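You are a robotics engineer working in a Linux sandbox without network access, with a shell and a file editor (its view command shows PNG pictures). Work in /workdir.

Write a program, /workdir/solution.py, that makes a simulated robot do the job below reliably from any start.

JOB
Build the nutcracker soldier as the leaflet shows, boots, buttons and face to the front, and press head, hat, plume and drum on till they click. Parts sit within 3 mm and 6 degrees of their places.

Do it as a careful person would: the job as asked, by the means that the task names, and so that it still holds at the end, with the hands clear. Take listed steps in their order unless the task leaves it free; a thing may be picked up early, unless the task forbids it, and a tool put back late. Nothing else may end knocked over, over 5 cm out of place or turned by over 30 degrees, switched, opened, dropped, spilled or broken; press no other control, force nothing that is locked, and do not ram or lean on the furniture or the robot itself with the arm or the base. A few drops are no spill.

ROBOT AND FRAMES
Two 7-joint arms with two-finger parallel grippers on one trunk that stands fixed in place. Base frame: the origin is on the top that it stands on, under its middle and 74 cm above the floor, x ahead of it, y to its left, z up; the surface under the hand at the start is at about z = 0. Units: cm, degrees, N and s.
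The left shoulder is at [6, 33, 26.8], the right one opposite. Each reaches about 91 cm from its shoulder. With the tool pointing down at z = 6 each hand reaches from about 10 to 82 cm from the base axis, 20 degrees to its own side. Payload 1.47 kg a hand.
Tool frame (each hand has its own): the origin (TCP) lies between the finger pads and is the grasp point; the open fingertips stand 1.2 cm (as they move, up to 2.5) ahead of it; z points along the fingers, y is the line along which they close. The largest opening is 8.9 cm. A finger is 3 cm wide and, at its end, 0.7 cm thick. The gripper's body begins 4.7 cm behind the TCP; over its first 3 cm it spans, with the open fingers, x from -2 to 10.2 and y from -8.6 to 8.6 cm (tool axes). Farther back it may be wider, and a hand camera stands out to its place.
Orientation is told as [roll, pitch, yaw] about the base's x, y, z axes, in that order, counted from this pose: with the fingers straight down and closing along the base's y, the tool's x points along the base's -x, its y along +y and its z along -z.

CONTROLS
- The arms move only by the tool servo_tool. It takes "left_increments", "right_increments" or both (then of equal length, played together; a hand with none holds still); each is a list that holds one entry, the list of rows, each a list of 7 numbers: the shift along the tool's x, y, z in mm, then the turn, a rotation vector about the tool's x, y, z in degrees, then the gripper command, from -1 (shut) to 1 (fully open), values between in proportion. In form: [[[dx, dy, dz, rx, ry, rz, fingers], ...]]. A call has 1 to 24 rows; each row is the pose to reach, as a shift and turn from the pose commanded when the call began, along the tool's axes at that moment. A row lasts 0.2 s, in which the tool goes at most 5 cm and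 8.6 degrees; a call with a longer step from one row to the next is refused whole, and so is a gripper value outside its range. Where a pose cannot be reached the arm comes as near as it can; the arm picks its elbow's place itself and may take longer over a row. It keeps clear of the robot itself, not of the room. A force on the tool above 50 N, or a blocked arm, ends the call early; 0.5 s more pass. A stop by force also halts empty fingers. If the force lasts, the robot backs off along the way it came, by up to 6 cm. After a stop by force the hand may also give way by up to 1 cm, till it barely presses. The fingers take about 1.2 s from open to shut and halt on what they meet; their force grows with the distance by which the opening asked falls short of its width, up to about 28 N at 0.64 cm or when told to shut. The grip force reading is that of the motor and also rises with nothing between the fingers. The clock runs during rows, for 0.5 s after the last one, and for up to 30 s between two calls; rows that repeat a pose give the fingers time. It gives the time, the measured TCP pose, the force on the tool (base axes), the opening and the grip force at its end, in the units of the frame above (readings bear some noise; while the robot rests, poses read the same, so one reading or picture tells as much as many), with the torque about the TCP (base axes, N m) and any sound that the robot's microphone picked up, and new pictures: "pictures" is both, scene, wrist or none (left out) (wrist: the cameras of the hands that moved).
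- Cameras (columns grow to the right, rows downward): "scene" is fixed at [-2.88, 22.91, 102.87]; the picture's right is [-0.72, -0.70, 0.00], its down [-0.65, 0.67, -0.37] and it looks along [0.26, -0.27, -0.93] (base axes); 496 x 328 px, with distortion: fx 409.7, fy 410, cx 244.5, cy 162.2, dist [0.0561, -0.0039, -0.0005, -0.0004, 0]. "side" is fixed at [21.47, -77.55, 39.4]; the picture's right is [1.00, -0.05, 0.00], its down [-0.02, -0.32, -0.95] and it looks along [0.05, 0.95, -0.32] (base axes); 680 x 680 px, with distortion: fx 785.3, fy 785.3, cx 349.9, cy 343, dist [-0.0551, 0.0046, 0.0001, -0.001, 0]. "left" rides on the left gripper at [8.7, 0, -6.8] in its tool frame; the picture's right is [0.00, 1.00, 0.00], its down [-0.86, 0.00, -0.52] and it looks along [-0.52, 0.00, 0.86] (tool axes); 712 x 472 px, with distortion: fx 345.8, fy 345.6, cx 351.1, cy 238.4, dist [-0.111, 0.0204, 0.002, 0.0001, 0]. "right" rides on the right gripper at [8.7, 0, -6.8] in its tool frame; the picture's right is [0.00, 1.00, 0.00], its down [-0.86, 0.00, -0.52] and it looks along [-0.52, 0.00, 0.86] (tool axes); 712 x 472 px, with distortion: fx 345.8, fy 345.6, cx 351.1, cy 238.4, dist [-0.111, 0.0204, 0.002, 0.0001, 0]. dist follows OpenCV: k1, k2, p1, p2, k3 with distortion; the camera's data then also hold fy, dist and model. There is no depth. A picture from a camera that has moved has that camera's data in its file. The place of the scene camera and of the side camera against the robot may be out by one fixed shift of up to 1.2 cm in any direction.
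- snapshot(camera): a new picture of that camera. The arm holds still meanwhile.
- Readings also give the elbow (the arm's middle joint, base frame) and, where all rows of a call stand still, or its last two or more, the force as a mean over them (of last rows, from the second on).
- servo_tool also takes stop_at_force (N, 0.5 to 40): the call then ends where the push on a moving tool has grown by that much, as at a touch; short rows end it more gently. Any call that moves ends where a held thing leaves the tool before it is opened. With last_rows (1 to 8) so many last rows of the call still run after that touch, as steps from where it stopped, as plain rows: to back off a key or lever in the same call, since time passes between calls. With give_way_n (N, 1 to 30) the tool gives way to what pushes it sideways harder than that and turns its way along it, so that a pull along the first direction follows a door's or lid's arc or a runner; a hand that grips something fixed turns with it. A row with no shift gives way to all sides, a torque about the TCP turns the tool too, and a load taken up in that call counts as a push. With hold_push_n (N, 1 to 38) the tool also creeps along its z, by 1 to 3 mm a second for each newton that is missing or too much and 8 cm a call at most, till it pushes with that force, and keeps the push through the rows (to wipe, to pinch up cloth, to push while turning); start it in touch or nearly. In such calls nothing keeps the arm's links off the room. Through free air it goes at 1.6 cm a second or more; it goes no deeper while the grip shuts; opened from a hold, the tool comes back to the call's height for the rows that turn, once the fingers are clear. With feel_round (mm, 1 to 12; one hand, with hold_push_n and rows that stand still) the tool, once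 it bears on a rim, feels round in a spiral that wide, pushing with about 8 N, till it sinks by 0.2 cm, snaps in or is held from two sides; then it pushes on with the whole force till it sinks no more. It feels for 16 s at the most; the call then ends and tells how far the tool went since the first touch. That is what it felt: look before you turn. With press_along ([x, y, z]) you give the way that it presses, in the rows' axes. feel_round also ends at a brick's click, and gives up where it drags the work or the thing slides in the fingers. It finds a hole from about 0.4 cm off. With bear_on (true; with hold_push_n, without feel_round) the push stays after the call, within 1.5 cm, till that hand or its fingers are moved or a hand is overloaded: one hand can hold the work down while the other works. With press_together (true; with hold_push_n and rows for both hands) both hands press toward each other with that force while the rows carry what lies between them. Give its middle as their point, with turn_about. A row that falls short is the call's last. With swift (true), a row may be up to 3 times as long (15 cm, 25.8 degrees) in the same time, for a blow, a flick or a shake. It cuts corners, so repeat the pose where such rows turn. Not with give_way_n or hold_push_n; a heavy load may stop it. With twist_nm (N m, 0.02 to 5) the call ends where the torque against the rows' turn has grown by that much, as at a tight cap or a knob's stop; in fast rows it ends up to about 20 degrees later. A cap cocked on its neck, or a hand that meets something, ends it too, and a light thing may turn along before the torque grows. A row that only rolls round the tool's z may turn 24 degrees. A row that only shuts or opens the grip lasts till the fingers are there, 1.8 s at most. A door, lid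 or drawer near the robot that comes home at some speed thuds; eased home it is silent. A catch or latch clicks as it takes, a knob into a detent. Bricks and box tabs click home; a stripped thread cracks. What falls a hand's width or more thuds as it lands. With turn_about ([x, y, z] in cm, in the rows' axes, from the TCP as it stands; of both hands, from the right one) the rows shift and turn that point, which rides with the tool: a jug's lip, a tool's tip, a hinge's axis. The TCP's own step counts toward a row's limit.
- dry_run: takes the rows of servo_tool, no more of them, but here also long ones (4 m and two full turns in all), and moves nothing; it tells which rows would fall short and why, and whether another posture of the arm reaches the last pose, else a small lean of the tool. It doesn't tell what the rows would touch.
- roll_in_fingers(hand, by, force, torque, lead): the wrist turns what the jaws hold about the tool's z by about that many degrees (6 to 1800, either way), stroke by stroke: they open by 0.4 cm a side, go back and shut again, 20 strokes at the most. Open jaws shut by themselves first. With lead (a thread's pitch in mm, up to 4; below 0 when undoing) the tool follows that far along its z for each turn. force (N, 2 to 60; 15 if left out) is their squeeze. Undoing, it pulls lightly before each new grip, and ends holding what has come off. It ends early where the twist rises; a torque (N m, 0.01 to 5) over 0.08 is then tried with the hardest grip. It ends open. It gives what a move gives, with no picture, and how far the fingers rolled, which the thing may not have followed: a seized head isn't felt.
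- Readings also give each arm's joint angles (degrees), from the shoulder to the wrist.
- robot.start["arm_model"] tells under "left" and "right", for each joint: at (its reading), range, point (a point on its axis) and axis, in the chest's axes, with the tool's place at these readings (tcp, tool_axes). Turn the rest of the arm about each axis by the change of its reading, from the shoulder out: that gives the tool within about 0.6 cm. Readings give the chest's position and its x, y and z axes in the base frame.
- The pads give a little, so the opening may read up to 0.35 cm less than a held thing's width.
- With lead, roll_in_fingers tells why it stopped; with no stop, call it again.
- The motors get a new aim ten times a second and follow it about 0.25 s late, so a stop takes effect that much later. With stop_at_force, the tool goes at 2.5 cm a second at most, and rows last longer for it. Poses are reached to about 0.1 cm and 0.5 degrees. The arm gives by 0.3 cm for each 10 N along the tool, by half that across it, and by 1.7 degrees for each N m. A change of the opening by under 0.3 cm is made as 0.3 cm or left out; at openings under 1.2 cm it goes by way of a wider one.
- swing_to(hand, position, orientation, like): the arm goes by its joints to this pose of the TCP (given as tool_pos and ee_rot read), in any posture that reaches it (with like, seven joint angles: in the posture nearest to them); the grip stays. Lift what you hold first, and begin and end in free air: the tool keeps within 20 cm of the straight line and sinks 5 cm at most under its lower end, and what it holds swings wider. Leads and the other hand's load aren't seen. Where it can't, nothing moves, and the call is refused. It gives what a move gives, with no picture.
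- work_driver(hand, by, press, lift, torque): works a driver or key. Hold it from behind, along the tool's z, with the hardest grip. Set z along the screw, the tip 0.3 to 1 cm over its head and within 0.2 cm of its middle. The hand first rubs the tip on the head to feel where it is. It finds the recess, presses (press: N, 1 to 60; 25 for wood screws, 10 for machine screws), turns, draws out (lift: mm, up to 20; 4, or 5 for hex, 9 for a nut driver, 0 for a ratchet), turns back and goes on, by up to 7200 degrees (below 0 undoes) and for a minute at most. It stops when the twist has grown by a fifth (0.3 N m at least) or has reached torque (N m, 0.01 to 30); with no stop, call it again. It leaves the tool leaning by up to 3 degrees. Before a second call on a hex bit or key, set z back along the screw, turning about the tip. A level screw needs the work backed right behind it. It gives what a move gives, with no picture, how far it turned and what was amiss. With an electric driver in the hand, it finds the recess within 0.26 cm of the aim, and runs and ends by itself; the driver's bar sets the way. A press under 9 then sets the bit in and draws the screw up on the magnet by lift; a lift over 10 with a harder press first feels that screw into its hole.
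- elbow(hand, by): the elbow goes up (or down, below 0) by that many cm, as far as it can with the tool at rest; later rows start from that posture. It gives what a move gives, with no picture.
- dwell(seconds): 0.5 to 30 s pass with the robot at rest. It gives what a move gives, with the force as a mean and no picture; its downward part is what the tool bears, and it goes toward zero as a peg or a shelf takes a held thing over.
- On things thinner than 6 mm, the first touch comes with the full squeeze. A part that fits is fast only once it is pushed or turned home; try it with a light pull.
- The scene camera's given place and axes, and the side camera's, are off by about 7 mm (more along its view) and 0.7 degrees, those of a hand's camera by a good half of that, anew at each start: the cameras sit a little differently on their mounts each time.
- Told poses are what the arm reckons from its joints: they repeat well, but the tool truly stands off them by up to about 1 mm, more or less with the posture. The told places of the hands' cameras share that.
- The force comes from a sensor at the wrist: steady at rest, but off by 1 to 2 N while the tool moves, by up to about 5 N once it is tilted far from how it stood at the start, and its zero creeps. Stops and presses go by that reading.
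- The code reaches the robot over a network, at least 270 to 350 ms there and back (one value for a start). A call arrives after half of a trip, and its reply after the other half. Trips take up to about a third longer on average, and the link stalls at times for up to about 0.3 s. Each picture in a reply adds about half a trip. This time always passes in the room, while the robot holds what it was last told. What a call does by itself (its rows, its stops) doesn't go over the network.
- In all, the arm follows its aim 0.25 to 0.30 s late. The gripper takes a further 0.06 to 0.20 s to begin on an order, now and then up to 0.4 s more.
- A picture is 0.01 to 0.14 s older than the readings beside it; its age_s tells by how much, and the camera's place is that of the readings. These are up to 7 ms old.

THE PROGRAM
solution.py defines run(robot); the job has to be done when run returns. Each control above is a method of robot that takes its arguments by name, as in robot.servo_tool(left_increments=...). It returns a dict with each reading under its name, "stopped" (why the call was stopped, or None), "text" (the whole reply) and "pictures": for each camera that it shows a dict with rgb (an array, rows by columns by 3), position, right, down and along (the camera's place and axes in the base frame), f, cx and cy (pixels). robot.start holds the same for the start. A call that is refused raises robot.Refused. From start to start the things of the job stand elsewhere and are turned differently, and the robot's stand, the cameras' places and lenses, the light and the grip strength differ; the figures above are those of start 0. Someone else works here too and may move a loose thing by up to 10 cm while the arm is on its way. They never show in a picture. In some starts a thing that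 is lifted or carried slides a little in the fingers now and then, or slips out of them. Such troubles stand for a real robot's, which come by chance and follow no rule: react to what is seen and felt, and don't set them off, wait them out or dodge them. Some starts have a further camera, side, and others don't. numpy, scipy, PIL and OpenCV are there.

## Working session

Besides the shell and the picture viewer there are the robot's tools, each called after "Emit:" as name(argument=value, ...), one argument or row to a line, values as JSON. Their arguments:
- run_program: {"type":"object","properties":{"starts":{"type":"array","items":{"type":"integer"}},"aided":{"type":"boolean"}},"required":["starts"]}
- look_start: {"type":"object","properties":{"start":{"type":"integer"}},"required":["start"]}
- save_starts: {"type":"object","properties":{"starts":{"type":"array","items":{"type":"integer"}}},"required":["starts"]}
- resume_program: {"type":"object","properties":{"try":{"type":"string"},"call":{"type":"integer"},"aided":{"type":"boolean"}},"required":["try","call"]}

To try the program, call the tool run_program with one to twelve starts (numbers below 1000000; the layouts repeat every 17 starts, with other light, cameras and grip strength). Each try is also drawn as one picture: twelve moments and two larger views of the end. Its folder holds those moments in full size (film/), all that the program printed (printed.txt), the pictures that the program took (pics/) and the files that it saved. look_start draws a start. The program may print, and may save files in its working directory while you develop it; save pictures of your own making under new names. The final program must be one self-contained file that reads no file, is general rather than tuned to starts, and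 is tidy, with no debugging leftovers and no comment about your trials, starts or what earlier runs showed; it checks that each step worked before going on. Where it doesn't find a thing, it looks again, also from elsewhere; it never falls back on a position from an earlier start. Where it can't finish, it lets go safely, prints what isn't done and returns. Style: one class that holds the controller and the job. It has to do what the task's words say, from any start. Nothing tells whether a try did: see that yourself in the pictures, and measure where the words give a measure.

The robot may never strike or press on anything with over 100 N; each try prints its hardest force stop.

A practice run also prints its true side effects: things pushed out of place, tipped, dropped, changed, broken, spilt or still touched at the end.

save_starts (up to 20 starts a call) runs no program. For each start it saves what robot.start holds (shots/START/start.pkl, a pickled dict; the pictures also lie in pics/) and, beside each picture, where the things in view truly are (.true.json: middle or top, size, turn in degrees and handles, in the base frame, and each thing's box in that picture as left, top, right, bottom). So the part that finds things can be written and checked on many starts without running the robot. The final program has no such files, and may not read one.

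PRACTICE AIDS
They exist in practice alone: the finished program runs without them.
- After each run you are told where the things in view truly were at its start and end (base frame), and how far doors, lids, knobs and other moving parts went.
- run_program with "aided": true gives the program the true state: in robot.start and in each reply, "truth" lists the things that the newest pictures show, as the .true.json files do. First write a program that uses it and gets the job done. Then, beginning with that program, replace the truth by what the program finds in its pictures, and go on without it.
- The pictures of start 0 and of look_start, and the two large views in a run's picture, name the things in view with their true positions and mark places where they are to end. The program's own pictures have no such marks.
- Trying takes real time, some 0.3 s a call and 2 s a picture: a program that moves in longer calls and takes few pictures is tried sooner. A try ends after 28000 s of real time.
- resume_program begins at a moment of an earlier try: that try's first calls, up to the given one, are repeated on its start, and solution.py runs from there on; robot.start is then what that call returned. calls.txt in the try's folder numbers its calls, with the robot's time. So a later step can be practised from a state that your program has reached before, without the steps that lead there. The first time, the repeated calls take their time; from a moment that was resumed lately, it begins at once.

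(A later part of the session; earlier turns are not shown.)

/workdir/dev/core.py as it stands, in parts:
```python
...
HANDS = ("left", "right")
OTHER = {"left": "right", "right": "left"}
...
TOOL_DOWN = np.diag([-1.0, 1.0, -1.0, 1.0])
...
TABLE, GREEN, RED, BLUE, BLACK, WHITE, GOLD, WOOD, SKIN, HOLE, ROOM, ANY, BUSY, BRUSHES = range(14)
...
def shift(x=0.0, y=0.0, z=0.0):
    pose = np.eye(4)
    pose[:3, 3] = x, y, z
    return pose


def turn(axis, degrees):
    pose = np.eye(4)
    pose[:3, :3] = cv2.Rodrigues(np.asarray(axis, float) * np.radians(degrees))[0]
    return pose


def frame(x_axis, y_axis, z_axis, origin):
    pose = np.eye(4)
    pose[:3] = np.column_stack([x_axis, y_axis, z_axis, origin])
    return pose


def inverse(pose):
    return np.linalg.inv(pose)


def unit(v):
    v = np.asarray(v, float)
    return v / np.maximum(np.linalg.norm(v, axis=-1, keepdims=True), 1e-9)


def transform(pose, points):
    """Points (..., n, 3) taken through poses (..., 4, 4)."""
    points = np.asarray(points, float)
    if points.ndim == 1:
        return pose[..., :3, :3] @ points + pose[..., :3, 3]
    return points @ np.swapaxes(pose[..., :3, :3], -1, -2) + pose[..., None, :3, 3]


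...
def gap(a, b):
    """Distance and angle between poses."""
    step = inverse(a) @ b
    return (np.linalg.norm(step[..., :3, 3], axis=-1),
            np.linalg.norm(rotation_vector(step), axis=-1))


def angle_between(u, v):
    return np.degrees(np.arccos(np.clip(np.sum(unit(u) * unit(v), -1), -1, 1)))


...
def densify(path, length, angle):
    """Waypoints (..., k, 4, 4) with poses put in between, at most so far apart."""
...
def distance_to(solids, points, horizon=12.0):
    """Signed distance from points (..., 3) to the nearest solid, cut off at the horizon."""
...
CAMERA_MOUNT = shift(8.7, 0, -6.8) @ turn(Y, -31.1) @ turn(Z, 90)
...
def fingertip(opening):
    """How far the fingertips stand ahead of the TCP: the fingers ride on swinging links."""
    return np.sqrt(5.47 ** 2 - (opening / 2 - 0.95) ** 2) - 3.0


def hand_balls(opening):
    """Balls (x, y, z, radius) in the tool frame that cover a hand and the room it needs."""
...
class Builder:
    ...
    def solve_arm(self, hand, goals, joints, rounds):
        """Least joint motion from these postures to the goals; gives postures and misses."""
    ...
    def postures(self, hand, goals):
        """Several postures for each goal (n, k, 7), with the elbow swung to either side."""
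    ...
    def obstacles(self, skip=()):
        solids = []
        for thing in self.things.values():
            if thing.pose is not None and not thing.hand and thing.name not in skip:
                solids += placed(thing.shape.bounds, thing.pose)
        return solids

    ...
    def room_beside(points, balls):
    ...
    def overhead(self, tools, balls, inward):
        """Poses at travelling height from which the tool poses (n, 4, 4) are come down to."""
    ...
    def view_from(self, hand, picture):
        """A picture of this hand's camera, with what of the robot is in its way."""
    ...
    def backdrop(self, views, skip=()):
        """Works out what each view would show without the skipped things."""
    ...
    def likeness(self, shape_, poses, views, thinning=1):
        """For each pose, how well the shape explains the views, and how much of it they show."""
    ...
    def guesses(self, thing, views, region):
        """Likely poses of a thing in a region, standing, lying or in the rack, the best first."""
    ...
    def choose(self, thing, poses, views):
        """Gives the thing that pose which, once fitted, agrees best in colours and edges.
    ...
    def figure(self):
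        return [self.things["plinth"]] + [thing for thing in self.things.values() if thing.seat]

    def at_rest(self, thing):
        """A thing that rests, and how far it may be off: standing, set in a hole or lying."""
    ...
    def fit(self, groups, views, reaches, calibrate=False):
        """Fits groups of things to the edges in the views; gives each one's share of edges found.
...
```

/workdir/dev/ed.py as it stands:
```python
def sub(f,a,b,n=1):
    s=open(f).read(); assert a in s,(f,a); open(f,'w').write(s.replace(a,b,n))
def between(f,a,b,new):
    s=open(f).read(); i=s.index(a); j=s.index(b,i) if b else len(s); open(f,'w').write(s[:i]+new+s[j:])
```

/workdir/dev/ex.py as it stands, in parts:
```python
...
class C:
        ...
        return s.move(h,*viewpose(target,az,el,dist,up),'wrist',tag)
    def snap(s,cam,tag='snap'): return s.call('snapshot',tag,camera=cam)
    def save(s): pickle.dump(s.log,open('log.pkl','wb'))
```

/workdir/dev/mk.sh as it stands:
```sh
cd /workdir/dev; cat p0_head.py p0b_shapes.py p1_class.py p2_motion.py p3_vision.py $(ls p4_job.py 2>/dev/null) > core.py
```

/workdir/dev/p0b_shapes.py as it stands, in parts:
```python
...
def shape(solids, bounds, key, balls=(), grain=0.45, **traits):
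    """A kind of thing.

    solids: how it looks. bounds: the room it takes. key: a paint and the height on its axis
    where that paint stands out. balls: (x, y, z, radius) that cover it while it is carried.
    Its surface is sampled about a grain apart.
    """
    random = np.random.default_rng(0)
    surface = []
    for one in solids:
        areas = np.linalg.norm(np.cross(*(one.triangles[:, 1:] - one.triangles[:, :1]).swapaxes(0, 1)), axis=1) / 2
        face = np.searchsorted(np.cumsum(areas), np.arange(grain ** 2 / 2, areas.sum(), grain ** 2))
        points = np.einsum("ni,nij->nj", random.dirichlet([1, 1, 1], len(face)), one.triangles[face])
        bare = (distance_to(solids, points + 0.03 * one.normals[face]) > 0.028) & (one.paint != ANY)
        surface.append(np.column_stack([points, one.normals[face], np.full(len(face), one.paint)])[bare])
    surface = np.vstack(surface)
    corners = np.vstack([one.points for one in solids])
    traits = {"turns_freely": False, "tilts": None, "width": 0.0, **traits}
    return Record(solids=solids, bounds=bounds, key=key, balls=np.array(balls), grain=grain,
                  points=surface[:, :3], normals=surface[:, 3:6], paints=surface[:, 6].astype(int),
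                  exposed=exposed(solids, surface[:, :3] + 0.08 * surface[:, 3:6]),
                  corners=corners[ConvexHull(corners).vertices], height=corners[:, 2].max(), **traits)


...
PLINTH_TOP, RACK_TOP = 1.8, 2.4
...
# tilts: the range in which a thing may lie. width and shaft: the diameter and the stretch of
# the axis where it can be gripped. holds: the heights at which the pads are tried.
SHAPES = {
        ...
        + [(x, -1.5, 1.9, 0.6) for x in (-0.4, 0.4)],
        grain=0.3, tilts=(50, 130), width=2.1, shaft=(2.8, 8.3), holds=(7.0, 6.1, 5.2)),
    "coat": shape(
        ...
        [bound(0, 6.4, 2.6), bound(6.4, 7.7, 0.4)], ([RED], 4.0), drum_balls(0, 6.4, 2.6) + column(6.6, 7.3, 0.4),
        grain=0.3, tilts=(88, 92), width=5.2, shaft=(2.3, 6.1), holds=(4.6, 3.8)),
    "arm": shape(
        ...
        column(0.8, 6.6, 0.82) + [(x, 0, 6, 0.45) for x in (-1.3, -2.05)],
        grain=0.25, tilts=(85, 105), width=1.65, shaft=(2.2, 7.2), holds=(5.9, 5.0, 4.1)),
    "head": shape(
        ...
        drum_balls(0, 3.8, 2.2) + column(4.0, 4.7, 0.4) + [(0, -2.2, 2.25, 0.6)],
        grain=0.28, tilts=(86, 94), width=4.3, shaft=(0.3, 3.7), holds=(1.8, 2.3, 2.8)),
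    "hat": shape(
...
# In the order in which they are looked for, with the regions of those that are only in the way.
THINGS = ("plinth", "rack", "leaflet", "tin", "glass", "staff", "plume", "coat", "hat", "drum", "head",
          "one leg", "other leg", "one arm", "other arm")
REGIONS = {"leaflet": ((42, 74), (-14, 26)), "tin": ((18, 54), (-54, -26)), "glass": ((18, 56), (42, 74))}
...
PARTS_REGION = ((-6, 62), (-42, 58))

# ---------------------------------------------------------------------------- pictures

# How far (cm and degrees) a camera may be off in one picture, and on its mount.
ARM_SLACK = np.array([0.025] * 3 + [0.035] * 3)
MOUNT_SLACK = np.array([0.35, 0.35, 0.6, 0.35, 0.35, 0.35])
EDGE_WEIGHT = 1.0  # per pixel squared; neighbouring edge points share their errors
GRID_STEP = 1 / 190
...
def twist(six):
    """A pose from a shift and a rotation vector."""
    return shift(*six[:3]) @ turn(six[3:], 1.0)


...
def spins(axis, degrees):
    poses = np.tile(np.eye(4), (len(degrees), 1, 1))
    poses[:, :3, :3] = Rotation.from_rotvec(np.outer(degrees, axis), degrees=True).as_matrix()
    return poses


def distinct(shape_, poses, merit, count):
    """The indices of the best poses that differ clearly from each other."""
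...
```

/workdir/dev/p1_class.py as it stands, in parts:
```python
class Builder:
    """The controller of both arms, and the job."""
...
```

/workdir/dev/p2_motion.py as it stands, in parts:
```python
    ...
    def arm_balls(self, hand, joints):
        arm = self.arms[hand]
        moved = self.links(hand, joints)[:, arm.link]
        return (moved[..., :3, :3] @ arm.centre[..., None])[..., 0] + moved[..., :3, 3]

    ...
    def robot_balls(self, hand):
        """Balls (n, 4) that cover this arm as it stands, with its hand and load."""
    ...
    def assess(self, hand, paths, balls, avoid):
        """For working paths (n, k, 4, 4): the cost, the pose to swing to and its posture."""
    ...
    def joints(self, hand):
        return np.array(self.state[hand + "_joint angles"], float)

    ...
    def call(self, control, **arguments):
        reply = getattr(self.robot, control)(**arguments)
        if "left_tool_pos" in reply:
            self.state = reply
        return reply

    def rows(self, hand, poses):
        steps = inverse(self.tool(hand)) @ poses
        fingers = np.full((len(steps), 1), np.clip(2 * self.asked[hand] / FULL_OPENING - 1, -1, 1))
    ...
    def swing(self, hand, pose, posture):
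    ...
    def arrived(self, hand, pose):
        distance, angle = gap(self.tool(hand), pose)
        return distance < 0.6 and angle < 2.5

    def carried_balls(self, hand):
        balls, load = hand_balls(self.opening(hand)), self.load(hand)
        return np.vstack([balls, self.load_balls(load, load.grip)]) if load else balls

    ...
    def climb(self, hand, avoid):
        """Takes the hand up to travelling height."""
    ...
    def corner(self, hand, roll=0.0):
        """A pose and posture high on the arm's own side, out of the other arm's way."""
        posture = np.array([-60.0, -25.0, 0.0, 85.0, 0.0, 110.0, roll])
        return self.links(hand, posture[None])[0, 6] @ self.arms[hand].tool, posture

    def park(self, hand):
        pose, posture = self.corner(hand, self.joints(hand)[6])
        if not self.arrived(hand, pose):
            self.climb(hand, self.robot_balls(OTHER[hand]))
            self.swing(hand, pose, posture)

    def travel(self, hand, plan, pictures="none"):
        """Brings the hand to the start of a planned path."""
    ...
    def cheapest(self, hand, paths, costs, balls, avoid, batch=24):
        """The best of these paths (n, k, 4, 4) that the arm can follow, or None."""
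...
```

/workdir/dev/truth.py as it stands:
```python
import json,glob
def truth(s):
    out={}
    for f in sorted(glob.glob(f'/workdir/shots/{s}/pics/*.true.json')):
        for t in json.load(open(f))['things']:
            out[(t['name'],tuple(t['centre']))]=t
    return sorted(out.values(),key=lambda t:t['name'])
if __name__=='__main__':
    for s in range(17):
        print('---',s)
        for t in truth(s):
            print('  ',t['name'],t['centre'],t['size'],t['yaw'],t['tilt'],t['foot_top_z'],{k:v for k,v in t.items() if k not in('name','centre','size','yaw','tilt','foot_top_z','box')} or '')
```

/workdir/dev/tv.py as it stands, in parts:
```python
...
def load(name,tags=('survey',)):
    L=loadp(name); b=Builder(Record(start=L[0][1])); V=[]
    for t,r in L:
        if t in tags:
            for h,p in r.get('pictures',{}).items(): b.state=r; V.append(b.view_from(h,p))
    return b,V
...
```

```bash
cd /workdir/dev; python - <<'E'
from ed import *
sub('p0b_shapes.py','''"tin", "glass", "staff", "plume", "coat", "hat", "drum", "head",
          "one leg", "other leg", "one arm", "other arm")''','''"tin", "staff", "plume", "coat", "hat", "drum", "head",
          "one leg", "other leg", "one arm", "other arm", "glass")''')
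sub('p0b_shapes.py',"holds=(7.0, 6.1, 5.2))","holds=(7.0, 6.1, 5.2), front=(-Y, 100))")
sub('p0b_shapes.py',"holds=(4.6, 3.8))","holds=(4.6, 3.8), front=(-Y, 55))")
sub('p0b_shapes.py',"holds=(5.9, 5.0, 4.1))","holds=(5.9, 5.0, 4.1), front=(-X, 100))")
sub('p0b_shapes.py',"holds=(1.8, 2.3, 2.8))","holds=(1.8, 2.3, 2.8), front=(-Y, 70))")
sub('p0b_shapes.py','"width": 0.0, **traits}','"width": 0.0, "front": (Z, 180), **traits}')
sub('p0b_shapes.py','''holds: the heights at which the pads are tried.''','''holds: the heights at which the pads are tried. front: where
# the marks face that show its turn, and up to what angle from there they are easily seen.''')
sub('p0b_shapes.py','''

# ---------------------------------------------------------------------------- pictures''','''

def seat_on(base, offset, depth, way=Z, clicks=False):
    """Where a part goes: its pose on a base, how deep its joint is and the way out of it."""
    return Record(base=base, offset=offset, depth=depth, way=way, clicks=clicks)


# The steps of the leaflet.
STEPS = {
    "leg": [seat_on("plinth", shift(x, 0.8, PLINTH_TOP - 1.3), 1.3) for x in (1.25, -1.25)],
    "coat": [seat_on("plinth", shift(0, 0.8, 8.8), 1.3)],
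    "arm": [seat_on("coat", turn(Z, side) @ shift(3.45, 0, -0.9), 1.6, way=X) for side in (0, 180)],
    "head": [seat_on("coat", shift(z=6.4), 1.3, clicks=True)],
    "hat": [seat_on("head", shift(z=3.8), 1.3, clicks=True)],
    "plume": [seat_on("hat", shift(z=2.6), 1.2, clicks=True)],
    "staff": [seat_on("plinth", shift(-5.6, -1.2, 0.5), 1.3)],
    "drum": [seat_on("plinth", shift(4.3, -2.8, PLINTH_TOP), 1.3, clicks=True)],
}


# ------------------------------------------------------------------------------ grasps

GAPE, RELEASE = 1.6, 1.1  # how much wider than a part the fingers open to take it and to let it go
SLANTS = np.arange(-90, 91, 15)
AZIMUTHS = np.arange(0, 360, 15)


def grasp_choices(shape_, pose):
    """Tool poses in a part's frame by slant, azimuth and place on the pads, and their costs.

    The fingers always close across the part's axis. Of a part that lies at this pose, one
    azimuth has them close level.
    """
    tip = fingertip(shape_.width)
    places = np.array([shift(aside, 0, hold) for hold in shape_.holds for aside in np.arange(-1.5, 1.6, 0.3)])
    planar = places @ spins(Y, SLANTS)[:, None] @ TOOL_DOWN @ shift(z=1.2 - tip)
    x, _, z = np.moveaxis(transform(inverse(planar), np.outer(np.arange(*shape_.shaft, 0.1), Z)), -1, 0)
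    inside = np.minimum(np.minimum(1.5 - np.abs(x), tip - z), z - tip + 3.8).clip(0, 0.7)
    contact = inside.sum(-1) / 7
    cost = np.where((contact > 0.5) & (inside.max(-1) > 0.45), 1.3 / (contact + 1e-3), np.inf)
    body = hand_balls(shape_.width)
    body = body[body[:, 2] < -4]
    cost[(distance_to(shape_.bounds, transform(planar, body[:, :3])) < body[:, 3] - 0.4).any(-1)] = np.inf
    level = np.degrees(np.arctan2(pose[2, 1], pose[2, 0])) if abs(pose[2, 2]) < 0.97 else 0.0
    grasps = spins(Z, AZIMUTHS + (level + 7.5) % 15 - 7.5)[:, None] @ planar[:, None]
    cost = np.repeat(cost[:, None] + np.abs(SLANTS + 5)[:, None, None] / 120, len(AZIMUTHS), 1)
    proud = shape_.points[np.hypot(*shape_.points[:, :2].T) > shape_.width / 2 + 0.1]
    x, y, z = np.moveaxis(transform(inverse(grasps), proud), -1, 0)
    cost[((np.abs(x) < 1.8) & (np.abs(y) > shape_.width / 2 + 0.1) & (z < tip + 0.3)).any(-1)] = np.inf
    eye = transform(grasps, CAMERA_MOUNT[:3, 3]) - [0, 0, shape_.holds[0]]
    front, easy = shape_.front
    cost += np.maximum(angle_between(eye, front) - easy, 0) / 30 + np.maximum(35 - angle_between(eye, Z), 0) / 25
    return grasps, cost


def moved_by(poses, steps):
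    """Poses (..., 4, 4) shifted by steps (..., 3) along the base's axes."""
    poses = np.array(poses)
    poses[..., :3, 3] += steps
    return poses


# ---------------------------------------------------------------------------- pictures''')
E
cat > p4_job.py <<'E'
    # ------------------------------------------------------------------- keeping track

    def observe(self, hand):
        """Takes in this hand's newest picture, and looks for things that have left their places."""
        if hand not in self.state.get("pictures", {}):
            self.state = {**self.state, "pictures": self.call("snapshot", camera=hand)["pictures"]}
        view = self.view_from(hand, self.state["pictures"][hand])
        self.backdrop([view])
        paints = view.behind.astype(int)
        gain = (view.costs[TABLE] - np.take_along_axis(view.costs, paints[None], 0)[0]).clip(-3, 3)
        shown = {name: view.owner == THINGS.index(name) for name in THINGS if name not in REGIONS}
        for name, cells in shown.items():
            thing = self.things[name]
            if not (thing.hand or thing.seat) and cells.sum() > 250 and gain[cells].mean(dtype=float) < -0.3:
                self.refind(thing, [view])
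        return view

    def refind(self, thing, views, within=14.0):
        """Looks for a thing round its last place; it counts as lost if the views do not show it."""
        last, riders = thing.pose, self.figure()[1:] if thing.name == "plinth" else []
        region = [(max(low, at - within), min(high, at + within)) for (low, high), at in zip(PARTS_REGION, last[:2, 3])]
        self.backdrop(views, skip=[thing.name] + [rider.name for rider in riders])
        poses = self.guesses(thing, views, region)
        if not thing.shape.tilts:
            poses = poses[:1] @ spins(Z, [0, 180])
            poses = poses[[np.argmin(gap(last, poses)[1])]]
            for rider in riders:
                rider.pose = poses[0] @ inverse(last) @ rider.pose
        thing.lost, thing.views = not self.choose(thing, poses, views), list(views)
        if thing.lost:
            for rider in riders:
                rider.pose = last @ inverse(thing.pose) @ rider.pose
            thing.pose = last

    def inspect(self, thing, view):
        """Corrects a loose part's pose with a close view."""
        last = thing.pose
        share = self.fit([self.at_rest(thing)], [view], (8, 4, 2))[0]
        middle = (0, 0, thing.shape.height / 2)
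        stayed = share > 0.5 and np.linalg.norm(transform(thing.pose, middle) - transform(last, middle)) < 0.6
        thing.pose = last
        if thing.lost or not stayed:
            self.refind(thing, [view])
            return
        thing.views.append(view)
        self.backdrop(thing.views, skip=[thing.name])
        poses = last @ spins(Z, [0] if thing.shape.turns_freely else np.arange(0, 360, 6))
        merit = self.likeness(thing.shape, poses, thing.views)[0]
        self.choose(thing, poses[np.union1d([0], distinct(thing.shape, poses, merit, 2))], thing.views)

    def held(self, thing, slack):
        """A held part, with its slack across the pads, along the closing line and along its axis."""
        tool, axis = self.tool(thing.hand), thing.pose[:3, 2]
        pads = transform(tool, (0, 0, fingertip(thing.shape.width) - 1.2))
        middle = thing.pose[:3, 3] + axis * (axis @ (pads - thing.pose[:3, 3]))
        across = unit(np.cross(tool[:3, 1], axis))
        return Record(things=[thing], frame=frame(across, np.cross(axis, across), axis, middle), slack=slack)

    def check_grip(self, thing, view):
        """Measures how a part sits in the fingers; tells whether it is there."""
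        before = thing.pose
        self.backdrop([view], skip=[thing.name])
        group = self.held(thing, SLIPPED)
        steps = np.zeros((1, 6))
        for scale in (1.0, 0.4, 0.15):
            steps = steps + np.insert(self.random.normal(size=(150, 6)), 0, 0, axis=0) * SLIPPED * scale
            poses = np.array([group.frame @ twist(step) @ inverse(group.frame) @ before for step in steps])
            merit, shown = self.likeness(thing.shape, poses, [view], 2)
            best = np.argmax(merit / (shown + 0.3 * shown[0] + 1) - 0.02 * np.sum((steps / SLIPPED) ** 2, 1))
            steps = steps[best]
        thing.pose = poses[best]
        loose = self.fit([self.held(thing, SLIPPED)], [view], (6, 3, 2))[0], thing.pose
        thing.pose = before
        firm = self.fit([self.held(thing, FIRM)], [view], (5, 3, 2))[0], thing.pose
        share, thing.pose = loose if loose[0] > firm[0] + 0.12 else firm
        thing.grip = inverse(self.tool(thing.hand)) @ thing.pose
        return share > 0.4

    def check_base(self, seat, view):
        """Measures where the base of a seat stands; tells whether it was seen."""
        base = self.things[seat.base]
        share = self.fit([self.at_rest(self.things["plinth"] if base.seat else base)], [view], (8, 4, 2))[0]
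        if base.seat:
            self.fit([Record(things=[base], frame=base.pose, slack=(0.05, 0.05, 0.005, 0.1, 0.1, 1.0))], [view], (3, 2))
        return share > 0.45

    def survey_views(self, hand, stations):
        views = []
        self.park(OTHER[hand])
        for x, y, heading in stations:
            pose = shift(x, y, 36) @ turn(Z, heading) @ TOOL_DOWN
            plan = self.cheapest(hand, pose[None, None], np.zeros(1), self.carried_balls(hand),
                                 self.robot_balls(OTHER[hand]))
            if plan and self.travel(hand, plan, "wrist"):
                views.append(self.view_from(hand, self.state["pictures"][hand]))
        return views

    def survey(self):
        """Pictures of the whole table, from each hand in turn."""
        stations = np.array([(24, 14, 0), (28, 24, 90), (32, 22, 180), (28, 32, 270)])
        return self.survey_views("left", stations) + self.survey_views("right", stations * [1, -1, -1])

    # --------------------------------------------------------------- planning a transfer

    def goal(self, seat):
        return self.things[seat.base].pose @ seat.offset

    def tightness(self, tools, thing, wider, least):
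        """A cost for each tool pose (..., 4, 4) by the room round a hand that opens at a part."""
        width = thing.shape.width
        closed = hand_balls(width)
        balls = np.vstack([hand_balls(width + wider), closed[closed[:, 2] > fingertip(width) - 0.5]])
        room = self.room(tools, balls, skip=[thing.name])
        return np.where(room > least, np.maximum(0.9 - room, 0), np.inf)

    def pick_paths(self, thing, tools):
        """For grasps (n, 4, 4): look from above, come in along the fingers, grip and lift."""
        balls = hand_balls(thing.shape.width + GAPE)
        back = tools @ shift(z=-7.0)
        lowest = (transform(back, balls[:, :3])[..., 2] - balls[:, 3]).min(-1)
        look = moved_by(back, np.outer(np.maximum(11 - lowest, 0.5), Z))
        return np.stack([look, back, tools @ shift(z=-3.0), tools, moved_by(tools, 4 * Z)], 1)

    def place_paths(self, seat, tools):
        """For the tool's poses (n, 4, 4) at a seat: look, hover, push home and draw back."""
        goal = self.goal(seat)
        way = goal[:3, :3] @ seat.way
        outward = unit((goal[:3, 3] - transform(self.things["plinth"].pose, (0, 0.8, 0))) * [1, 1, 0])
        aside = 1.2 * outward * (seat.base == "plinth" and abs(seat.offset[0, 3]) > 1)
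        hover = moved_by(tools, (seat.depth + 0.4) * way)
        return np.stack([moved_by(hover, 1.2 * way + 1.2 * Z + aside), hover, tools, tools @ shift(z=-6.0)], 1)

    def path_costs(self, hand, thing, paths, wider):
        """What it costs this arm to follow paths (n, k, 4, 4) while the other one is parked."""
        other = OTHER[hand]
        posture = self.corner(other)[1]
        avoid = np.column_stack([self.arm_balls(other, posture[None])[0], self.arms[other].radius])
        balls = hand_balls(thing.shape.width + wider)
        cost = np.full(len(paths), np.inf)
        clear = self.room(densify(paths, 3.5, 15.0), balls, skip=[thing.name]).min(1) > 0.1
        if clear.any():
            cost[clear] = self.assess(hand, paths[clear], balls, avoid)[0]
        return cost

    def plan_transfer(self, thing, seats):
        """The best hand, grasp and seat for a part, or None if no single grasp will do."""
        grasps, own = grasp_choices(thing.shape, thing.pose)
        poses = [thing.pose] + [self.goal(seat) for seat in seats]
        costs, usable = np.full((len(poses),) + own.shape, np.inf), np.isfinite(own)
        costs[0][usable] = own[usable] + self.tightness(poses[0] @ grasps[usable], thing, GAPE, 0.22)
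        usable &= np.isfinite(costs[0]).any(1, keepdims=True) if thing.shape.turns_freely else np.isfinite(costs[0])
        for cost, pose in zip(costs[1:], poses[1:]):
            cost[usable] = self.tightness(pose @ grasps[usable], thing, RELEASE, 0.15)
        index, pairs = np.arange(costs.size).reshape(costs.shape), []
        for stage, twirl in product(range(1, len(poses)), range(len(AZIMUTHS) if thing.shape.turns_freely else 1)):
            both = np.stack([index[0], np.roll(index[stage], twirl, axis=1)], -1)
            best = costs.ravel()[both].sum(-1).argmin(-1)
            pairs.append(np.take_along_axis(both, best[..., None, None], 2).reshape(-1, 2))
        pairs = np.vstack(pairs)
        pairs = pairs[np.isfinite(costs.ravel()[pairs].sum(1))]
        strain = np.full((2, costs.size), np.nan)
        resting_hand = np.array([[0.4 * self.parked(hand)] for hand in HANDS])
        while len(pairs):
            total = (costs.ravel() + np.nan_to_num(strain, nan=0.5, posinf=np.inf))[:, pairs].sum(2) + resting_hand
            side, best = np.unravel_index(total.argmin(), total.shape)
            if np.isinf(total[side, best]):
                break
            if not np.isnan(strain[side, pairs[best]]).any():
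                return Record(hand=HANDS[side], cost=total[side, best], seat=seats[pairs[best, 1] // own.size - 1],
                              grasp=grasps.reshape(-1, 4, 4)[pairs[best, 0]])
            queue = pairs[np.argsort(total[side])[:np.isfinite(total[side]).sum()]].ravel()
            queue = np.array(list(dict.fromkeys(queue[np.isnan(strain[side, queue])]))[:48])
            for stage in np.unique(queue // own.size):
                some = queue[queue // own.size == stage]
                tools = poses[stage] @ grasps.reshape(-1, 4, 4)[some % own.size]
                paths = self.place_paths(seats[stage - 1], tools) if stage else self.pick_paths(thing, tools)
                strain[side, some] = self.path_costs(HANDS[side], thing, paths, RELEASE if stage else GAPE)
        return None

E
python - <<'E'
from ed import *
sub('p0b_shapes.py',"EDGE_WEIGHT =","""# How far a held part may be off: in a firm grip, and once it has slid in the fingers.
FIRM = np.array([0.04, 0.06, 0.04, 0.6, 0.6, 3.0])
SLIPPED = np.array([0.3, 0.05, 0.5, 0.6, 5.0, 6.0])
EDGE_WEIGHT =""")
sub('p2_motion.py','''    def park(self, hand):
        pose, posture = self.corner(hand, self.joints(hand)[6])
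        if not self.arrived(hand, pose):
            self.climb(hand, self.robot_balls(OTHER[hand]))
            self.swing(hand, pose, posture)
''','''    def parked(self, hand):
        return np.linalg.norm((self.tool(hand) - self.corner(hand)[0])[:3, 3]) < 3

    def park(self, hand):
        if not self.parked(hand):
            self.climb(hand, self.robot_balls(OTHER[hand]))
            self.swing(hand, *self.corner(hand, self.joints(hand)[6]))
''')
sub('p2_motion.py','''            self.state = reply
''','''            self.state = reply
        for thing in self.things.values():
            if thing.hand:
                thing.pose = self.tool(thing.hand) @ thing.grip
''')
E
cat > tp.py <<'E'
from tv import *
from truth import truth
def world(s):
    b=Builder(Record(start=pickle.load(open(f'/workdir/shots/{s}/start.pkl','rb'))))
    try:
        for k,p in pickle.load(open(f'lay{s}.pkl','rb')).items(): b.things[k].pose=p
        b.things['glass'].pose=shift(3.3,99.1)@shift(*b.things['tin'].pose[:3,3])
    except FileNotFoundError: return None
    return b
def desc(b,t,p):
    if not p: return 'NONE'
    g=p.grasp; s=np.degrees(np.arctan2(g[2,0],-g[2,2])); az=np.degrees(np.arctan2(-g[0,1],g[1,1]))
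    return '%s s%d a%d c%.1f'%(p.hand[0],round(s),round(az),p.cost)
if __name__=='__main__':
  for s in sys.argv[1:]:
    b=world(s); out=[]; T0=time.time()
    for kind,seats in STEPS.items():
        seats=list(seats)
        for t in [t for t in b.things.values() if t.kind==kind]:
            t0=time.time(); p=b.plan_transfer(t,seats); ly='L' if t.pose[2,2]<.9 else ''
            out.append('%s%s %s'%(kind,ly,desc(b,t,p))); seat=p.seat if p else seats[0]
            seats=[x for x in seats if x is not seat]; t.pose=b.goal(seat); t.seat=seat
    print(s,'%.0fs'%(time.time()-T0),'|'.join(out),flush=True)
E
sh mk.sh; export OMP_NUM_THREADS=1 OPENBLAS_NUM_THREADS=1; (python tp.py 0 1 3 5 6 8 > /tmp/a.txt 2>&1 & python tp.py 9 10 11 12 13 14 > /tmp/b.txt 2>&1 ; wait); cat /tmp/a.txt /tmp/b.txt
```

```text
0 5s legL NONE|leg l s-15 a180 c0.5|coat l s-15 a105 c0.6|armL NONE|arm r s0 a180 c3.3|head r s30 a105 c2.6|hat l s0 a-105 c1.1|plume r s0 a-45 c2.8|staff l s-30 a-135 c1.7|drum l s-30 a-45 c2.0
1 5s leg l s-30 a180 c0.8|legL NONE|coat l s15 a135 c0.9|arm l s-15 a0 c1.3|arm l s0 a0 c2.2|headL r s-45 a-146 c3.5|hat l s0 a120 c0.9|plume l s0 a-150 c2.5|staff l s-30 a-165 c1.6|drum l s-30 a-90 c1.7
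3 4s leg l s-15 a90 c0.7|legL NONE|coat l s15 a60 c0.7|arm l s0 a0 c1.1|arm l s-15 a0 c1.4|headL r s-30 a-145 c3.2|hat l s0 a-90 c0.7|plume l s0 a-45 c2.6|staff l s-45 a-135 c0.9|drum l s-30 a180 c1.6
5 5s legL l s45 a106 c4.1|leg l s0 a-165 c0.7|coat l s15 a105 c0.6|arm r s15 a0 c1.8|arm r s-15 a0 c1.3|head l s0 a45 c0.6|hat l s0 a45 c0.7|plume l s0 a150 c2.6|staff l s-30 a-120 c1.2|drum l s-30 a-15 c1.7
6 5s leg l s-45 a90 c1.2|legL NONE|coat l s-15 a45 c1.9|arm l s-15 a0 c1.3|arm l s0 a0 c1.7|headL NONE|hat l s0 a0 c0.7|plume l s-15 a-60 c3.1|staff r s-30 a-120 c1.8|drum l s-30 a165 c1.5
8 4s legL NONE|legL NONE|coat l s-15 a105 c0.5|arm l s0 a0 c1.8|arm l s0 a0 c1.3|headL r s-45 a-145 c4.3|hat l s0 a90 c0.7|plume l s0 a-45 c2.8|staff l s-30 a-135 c1.1|drum l s-30 a15 c1.6
9 4s leg l s0 a135 c0.5|legL NONE|coat l s0 a105 c0.5|arm l s15 a0 c3.1|arm NONE|headL l s-75 a-144 c3.4|hat l s0 a-135 c0.7|plume l s0 a-45 c2.8|staff l s-30 a-75 c1.0|drum l s-30 a60 c1.6
10 5s leg l s-15 a150 c1.2|legL NONE|coat l s0 a105 c0.8|arm l s15 a0 c3.1|arm l s30 a0 c5.6|headL r s-60 a-131 c4.8|hat l s0 a-165 c0.7|plume l s-15 a-60 c2.8|staff l s-30 a-120 c1.6|drum l s-30 a180 c1.7
11 4s legL NONE|legL NONE|coat l s0 a120 c0.5|arm NONE|arm l s0 a180 c3.9|headL l s-60 a-146 c3.4|hat l s0 a-165 c0.7|plume l s0 a150 c2.6|staff l s-45 a-60 c1.0|drum l s-30 a180 c1.8
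12 5s legL r s-60 a66 c4.0|leg l s0 a180 c0.5|coat l s0 a120 c0.5|arm l s15 a0 c3.6|arm l s0 a0 c1.1|head l s-15 a60 c0.9|hat l s0 a30 c0.7|plume l s0 a150 c2.7|staff l s-30 a-105 c1.0|drum l s-30 a165 c2.0
13 5s leg l s-15 a150 c0.5|legL l s-45 a-164 c2.8|coat l s-15 a75 c0.7|arm l s0 a0 c1.1|arm l s0 a0 c3.6|headL l s75 a35 c3.2|hat l s0 a30 c0.7|plume l s0 a150 c3.1|staff l s-45 a-60 c2.0|drum l s-30 a150 c1.5
14 4s legL NONE|leg l s15 a0 c1.9|coat l s0 a60 c0.5|arm l s15 a0 c1.8|arm l s0 a0 c1.1|headL r s-30 a-145 c3.6|hat l s0 a45 c0.7|plume l s0 a165 c2.6|staff l s-45 a-60 c0.8|drum l s-30 a30 c1.6
```

```bash
cd /workdir/dev; export OMP_NUM_THREADS=1 OPENBLAS_NUM_THREADS=1; cat > tq.py <<'E'
from tp import *
np.set_printoptions(precision=1,suppress=True,linewidth=200)
def why(b,t,seats):
    G,own=grasp_choices(t.shape,t.pose); u=np.isfinite(own); pk=np.full(own.shape,np.inf); pk[u]=own[u]+b.tightness(t.pose@G[u],t,GAPE,.22); u=np.isfinite(pk)
    print(t.name,np.round(t.pose[:3,3],1),'axis',np.round(t.pose[:3,2],2),'front',np.round(-t.pose[:3,1],2),'plinth',np.round(b.things['plinth'].pose[:2,3]),'front',np.round(-b.things['plinth'].pose[:2,1],1))
    for si,s in enumerate(SLANTS):
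        for a in np.flatnonzero(u[si].any(1)):
            o='  s%d a%d pick %.1f'%(s,AZIMUTHS[a],pk[si,a].min()); k=pk[si,a].argmin()
            o+=' k%s'%np.array([b.path_costs(h,t,b.pick_paths(t,(t.pose@G[si,a,k])[None]),GAPE)[0] for h in HANDS])
            for seat in seats:
                pl=pk[si,a]+b.tightness(b.goal(seat)@G[si,a],t,RELEASE,.15); k=pl.argmin(); o+=' | %.1f'%pl[k]
                if np.isfinite(pl[k]): o+=' k%s'%np.array([b.path_costs(h,t,b.place_paths(seat,(b.goal(seat)@G[si,a,k])[None]),RELEASE)[0] for h in HANDS])
            print(o)
if __name__=='__main__':
  for a in sys.argv[1:]:
    s,name=a.split(':'); name=name.replace('_',' '); b=world(s); t=b.things[name]
    for kind,seats in STEPS.items():
        if kind==t.kind: break
        for x,seat in zip([x for x in b.things.values() if x.kind==kind],seats): x.pose=b.goal(seat); x.seat=seat
    print(a); why(b,t,STEPS[t.kind])
E
python tq.py 14:one_leg 11:one_leg 6:head 0:one_arm
```

```text
14:one_leg
one leg [54.1 38.   2.3] axis [-0.1 -1.  -0.1] front [ 0.   0.1 -1. ] plinth [35. 15.] front [1.  0.1]
  s-90 a285 pick 2.7 k[0.1 inf] | inf | inf
  s-75 a285 pick 3.7 k[0.3 1.5] | inf | inf
11:one_leg
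one leg [20.1 16.8  2.5] axis [-0.2  1.  -0.2] front [ 0.  -0.2 -1. ] plinth [38.  7.] front [ 0.1 -1. ]
  s-90 a285 pick 2.9 k[inf inf] | inf | inf
  s90 a105 pick 3.3 k[inf inf] | inf | inf
6:head
head [ 19.4 -27.5   2.1] axis [-1.   0.2  0. ] front [-0.2 -0.8 -0.6] plinth [22.  7.] front [-0.7 -0.7]
  s-90 a210 pick 2.9 k[inf inf] | 2.9 k[inf inf]
  s-90 a225 pick 3.2 k[inf inf] | 3.3 k[inf inf]
  s-75 a225 pick 3.6 k[inf inf] | 3.7 k[inf inf]
  s-60 a225 pick 4.0 k[inf inf] | 4.5 k[0.5 0.6]
  s60 a45 pick 3.7 k[inf inf] | inf
  s75 a45 pick 3.3 k[inf inf] | 3.4 k[inf inf]
  s90 a45 pick 3.2 k[inf inf] | 3.3 k[inf inf]
0:one_arm
one arm [16.9 33.8  0.9] axis [1.  0.1 0. ] front [-0.   0.2  1. ] plinth [28.  1.] front [-1.   0.2]
  s-45 a105 pick 3.6 k[inf inf] | inf | inf
```

```bash
cd /workdir/dev; export OMP_NUM_THREADS=1 OPENBLAS_NUM_THREADS=1; cat > tr.py <<'E'
from tp import *
np.set_printoptions(precision=1,suppress=True,linewidth=200)
def reasons(b,hand,t,path,wider):
    other=OTHER[hand]; avoid=np.column_stack([b.arm_balls(other,b.corner(other)[1][None])[0],b.arms[other].radius]); balls=hand_balls(t.shape.width+wider)
    print(' ',hand,'room',b.room(path,balls,skip=[t.name]),'w/arm',b.room(path,balls,skip=[t.name],avoid=avoid))
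    for inward in (0,.6):
        ab=b.overhead(path[:1],balls,inward); print('   climb',b.room(densify([path[0],ab[0]],3,12),balls,avoid=avoid).min().round(1),end='')
    print()
    arm=b.arms[hand]
    for P in (path[np.argmin(path[:,2,3])],path[0],ab[0]):
      J=b.postures(hand,P[None])[0]; J,miss=b.solve_arm(hand,np.repeat(P[None],5,0),J,3); c=b.arm_balls(hand,J); outer,rad=c[:,arm.link>1],arm.radius[arm.link>1]
      ends=transform(P,[(0,0,0),(0,0,-9),(9.5,0,-8),(0,0,-17),(0,0,-25)]); fold=(np.linalg.norm(ends[None,:,None]-c[:,None,arm.link<2],axis=-1)-[[9],[12],[9.5],[11],[11]]).min((1,2))
      print('    ',P[:3,3],'miss',miss,'slack',np.minimum(J-arm.limits[0],arm.limits[1]-J).min(1).round(),'obs',(np.minimum(distance_to(b.obstacles()+STAND,outer),outer[...,2])-rad).min(1),'oth',(b.room_beside(outer,avoid)-rad).min(1),'fold',fold)
if __name__=='__main__':
  for a in sys.argv[1:]:
    s,name,sl,az=a.split(':'); b=world(s); t=b.things[name.replace('_',' ')]; G,own=grasp_choices(t.shape,t.pose); i,j=list(SLANTS).index(int(sl)),list(AZIMUTHS).index(int(az))
    k=(own[i,j]+b.tightness(t.pose@G[i,j],t,GAPE,.1)).argmin(); print(a)
    for h in HANDS: reasons(b,h,t,b.pick_paths(t,(t.pose@G[i,j,k])[None])[0],GAPE)
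  for h in HANDS: print(b.arm_balls(h,b.corner(h)[1][None])[0][:8].round().tolist())
E
python tr.py 11:one_leg:90:105 6:head:90:45 0:one_arm:-45:105
```

```text
11:one_leg:90:105
  left room [1.  1.  1.  0.3 1. ] w/arm [1.  1.  1.  0.3 1. ]
   climb 1.0   climb 1.0
     [19.4 22.2  3.4] miss [0. 0. 0. 0. 0.] slack [-174. -175. -173. -177. -174.] obs [2.2 1.  2.6 1.  2.2] oth [4.6 4.6 4.6 4.6 4.6] fold [8.5 8.5 8.5 6.8 8.5]
     [20.9 23.8 14.1] miss [0. 0. 0. 0. 0.] slack [ 9. 10.  8. 11.  9.] obs [6.6 6.6 6.6 6.6 6.6] oth [4.6 4.6 4.6 4.6 4.6] fold [6.7 5.  6.7 2.2 6.7]
     [25.  13.1 33.1] miss [0. 0. 0. 0. 0.] slack [43. 47. 29. 49. 13.] obs [6.6 6.6 6.6 6.6 6.6] oth [4.6 4.6 4.6 4.6 4.6] fold [14.6 13.8 14.6 10.8 14.6]
  right room [1.  1.  1.  0.3 1. ] w/arm [-2.5 -1.6 -1.4 -0.3 -2.3]
   climb -3.5   climb -2.5
     [19.4 22.2  3.4] miss [0. 0. 0. 0. 0.] slack [73. 70. 70. 63. 64.] obs [6.6 6.6 6.6 6.6 6. ] oth [-0.6  0.8 -1.9  0.8 -2.7] fold [38.2 38.2 38.2 38.2 38.2]
     [20.9 23.8 14.1] miss [0. 0. 0. 0. 0.] slack [73. 73. 72. 66. 67.] obs [6.6 6.6 6.6 6.6 6.6] oth [2.6 3.  1.7 3.  1.2] fold [38.  37.9 37.5 37.4 36.6]
     [25.  13.1 33.1] miss [0. 0. 0. 0. 0.] slack [73. 73. 72. 72. 68.] obs [6.6 6.6 6.6 6.6 6.6] oth [16.8 16.8 16.3 16.8 15.3] fold [32.5 32.5 32.2 32.2 31.4]
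6:head:90:45
  left room [1.  1.  1.  0.9 1. ] w/arm [-4.1 -2.9 -3.1 -2.  -4.1]
   climb -5.6   climb -4.1
     [ 17.3 -26.5   3.8] miss [0. 0. 0. 0. 0.] slack [48. 63. 35. 73. 27.] obs [6.6 6.6 6.6 6.6 6.6] oth [-0.8 -0.8 -0.8 -0.8 -0.8] fold [34.7 34.7 34.8 34.7 35. ]
     [ 17.8 -24.8  13.9] miss [0. 0. 0. 0. 0.] slack [49. 59. 40. 71. 32.] obs [6.6 6.6 6.6 6.6 6.6] oth [-0.4 -0.4 -0.4 -0.4 -0.4] fold [35.5 35.4 35.5 34.1 35.7]
     [ 22.9 -14.6  32.9] miss [0. 0. 0. 0. 0.] slack [44. 43. 46. 40. 50.] obs [6.6 6.6 6.6 6.6 6.6] oth [18. 18. 18. 18. 18.] fold [34.8 31.1 35.8 27.9 35.9]
  right room [1.  1.  1.  0.9 1. ] w/arm [1.  1.  1.  0.9 1. ]
   climb 1.0   climb 1.0
     [ 17.3 -26.5   3.8] miss [0. 0. 0. 0. 0.] slack [-172. -172. -172. -173. -174.] obs [2.7 2.9 2.8 2.7 3. ] oth [4.6 4.6 4.6 4.6 4.6] fold [6.8 6.5 6.8 5.5 6.8]
     [ 17.8 -24.8  13.9] miss [0. 0. 0. 0. 0.] slack [ 9.  9.  9. 10. 11.] obs [6.6 6.6 6.6 6.6 6.6] oth [4.6 4.6 4.6 4.6 4.6] fold [ 2.7  0.3  4.  -1.8  4.2]
     [ 22.9 -14.6  32.9] miss [0. 0. 0. 0. 0.] slack [53. 49. 53. 34. 54.] obs [6.6 6.6 6.6 6.6 6.6] oth [4.6 4.6 4.6 4.6 4.6] fold [16.7 13.9 16.7 11.1 16.7]
0:one_arm:-45:105
  left room [0.9 0.9 1.  0.3 1. ] w/arm [0.9 0.9 1.  0.3 1. ]
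   climb 0.9   climb 0.9
     [21.8 34.6  3. ] miss [0. 0. 0. 0. 0.] slack [-4. -1. -2.  6.  5.] obs [-3.4 -3.8 -2.9 -4.4 -2. ] oth [4.6 4.6 4.6 4.6 4.6] fold [9.2 7.8 9.2 4.5 9.2]
     [26.7 35.4 13.7] miss [0. 0. 0. 0. 0.] slack [-4. -5. -3. -3. -1.] obs [5.5 5.5 5.5 5.5 5.5] oth [4.6 4.6 4.6 4.6 4.6] fold [10.2  8.  10.2  3.7 10.2]
     [27.7 24.  32.7] miss [0. 0. 0. 0. 0.] slack [14.  9. 19.  2. 28.] obs [6.6 6.6 6.6 6.6 6.6] oth [4.6 4.6 4.6 4.6 4.6] fold [14.8 11.2 15.3  7.8 15.3]
  right room [0.9 0.9 1.  0.3 1. ] w/arm [0.9 0.9 1.  0.3 1. ]
   climb 0.9   climb 0.9
     [21.8 34.6  3. ] miss [6.1 6.  5.7 5.2 5.6] slack [45. 44. 44. -2.  5.] obs [5.2 4.6 5.  3.9 5.5] oth [ 9.3  9.6  8.6  9.2 10.9] fold [41.4 42.6 41.3 36.3 37.2]
     [26.7 35.4 13.7] miss [ 9.8 10.   9.2  9.5  8.8] slack [35. 35. 37. 45. 40.] obs [6.6 6.6 6.6 6.6 6.6] oth [14.1 13.  15.1 12.3 13.3] fold [40.7 40.9 40.4 42.7 41.7]
     [27.7 24.  32.7] miss [6.2 6.4 6.1 5.1 6.6] slack [23. 23. 23. 27. 35.] obs [6.6 6.6 6.6 6.6 6.6] oth [20.4 20.1 20.6 20.3 24.1] fold [31.6 31.6 31.6 32.3 31.4]
[[6.0, 33.0, 27.0], [10.0, 31.0, 27.0], [14.0, 28.0, 27.0], [13.0, 26.0, 32.0], [9.0, 26.0, 37.0], [3.0, 28.0, 39.0], [2.0, 26.0, 44.0], [1.0, 24.0, 49.0]]
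[[6.0, -33.0, 27.0], [10.0, -31.0, 27.0], [14.0, -28.0, 27.0], [13.0, -26.0, 32.0], [9.0, -26.0, 37.0], [3.0, -28.0, 39.0], [2.0, -26.0, 44.0], [1.0, -24.0, 49.0]]
```

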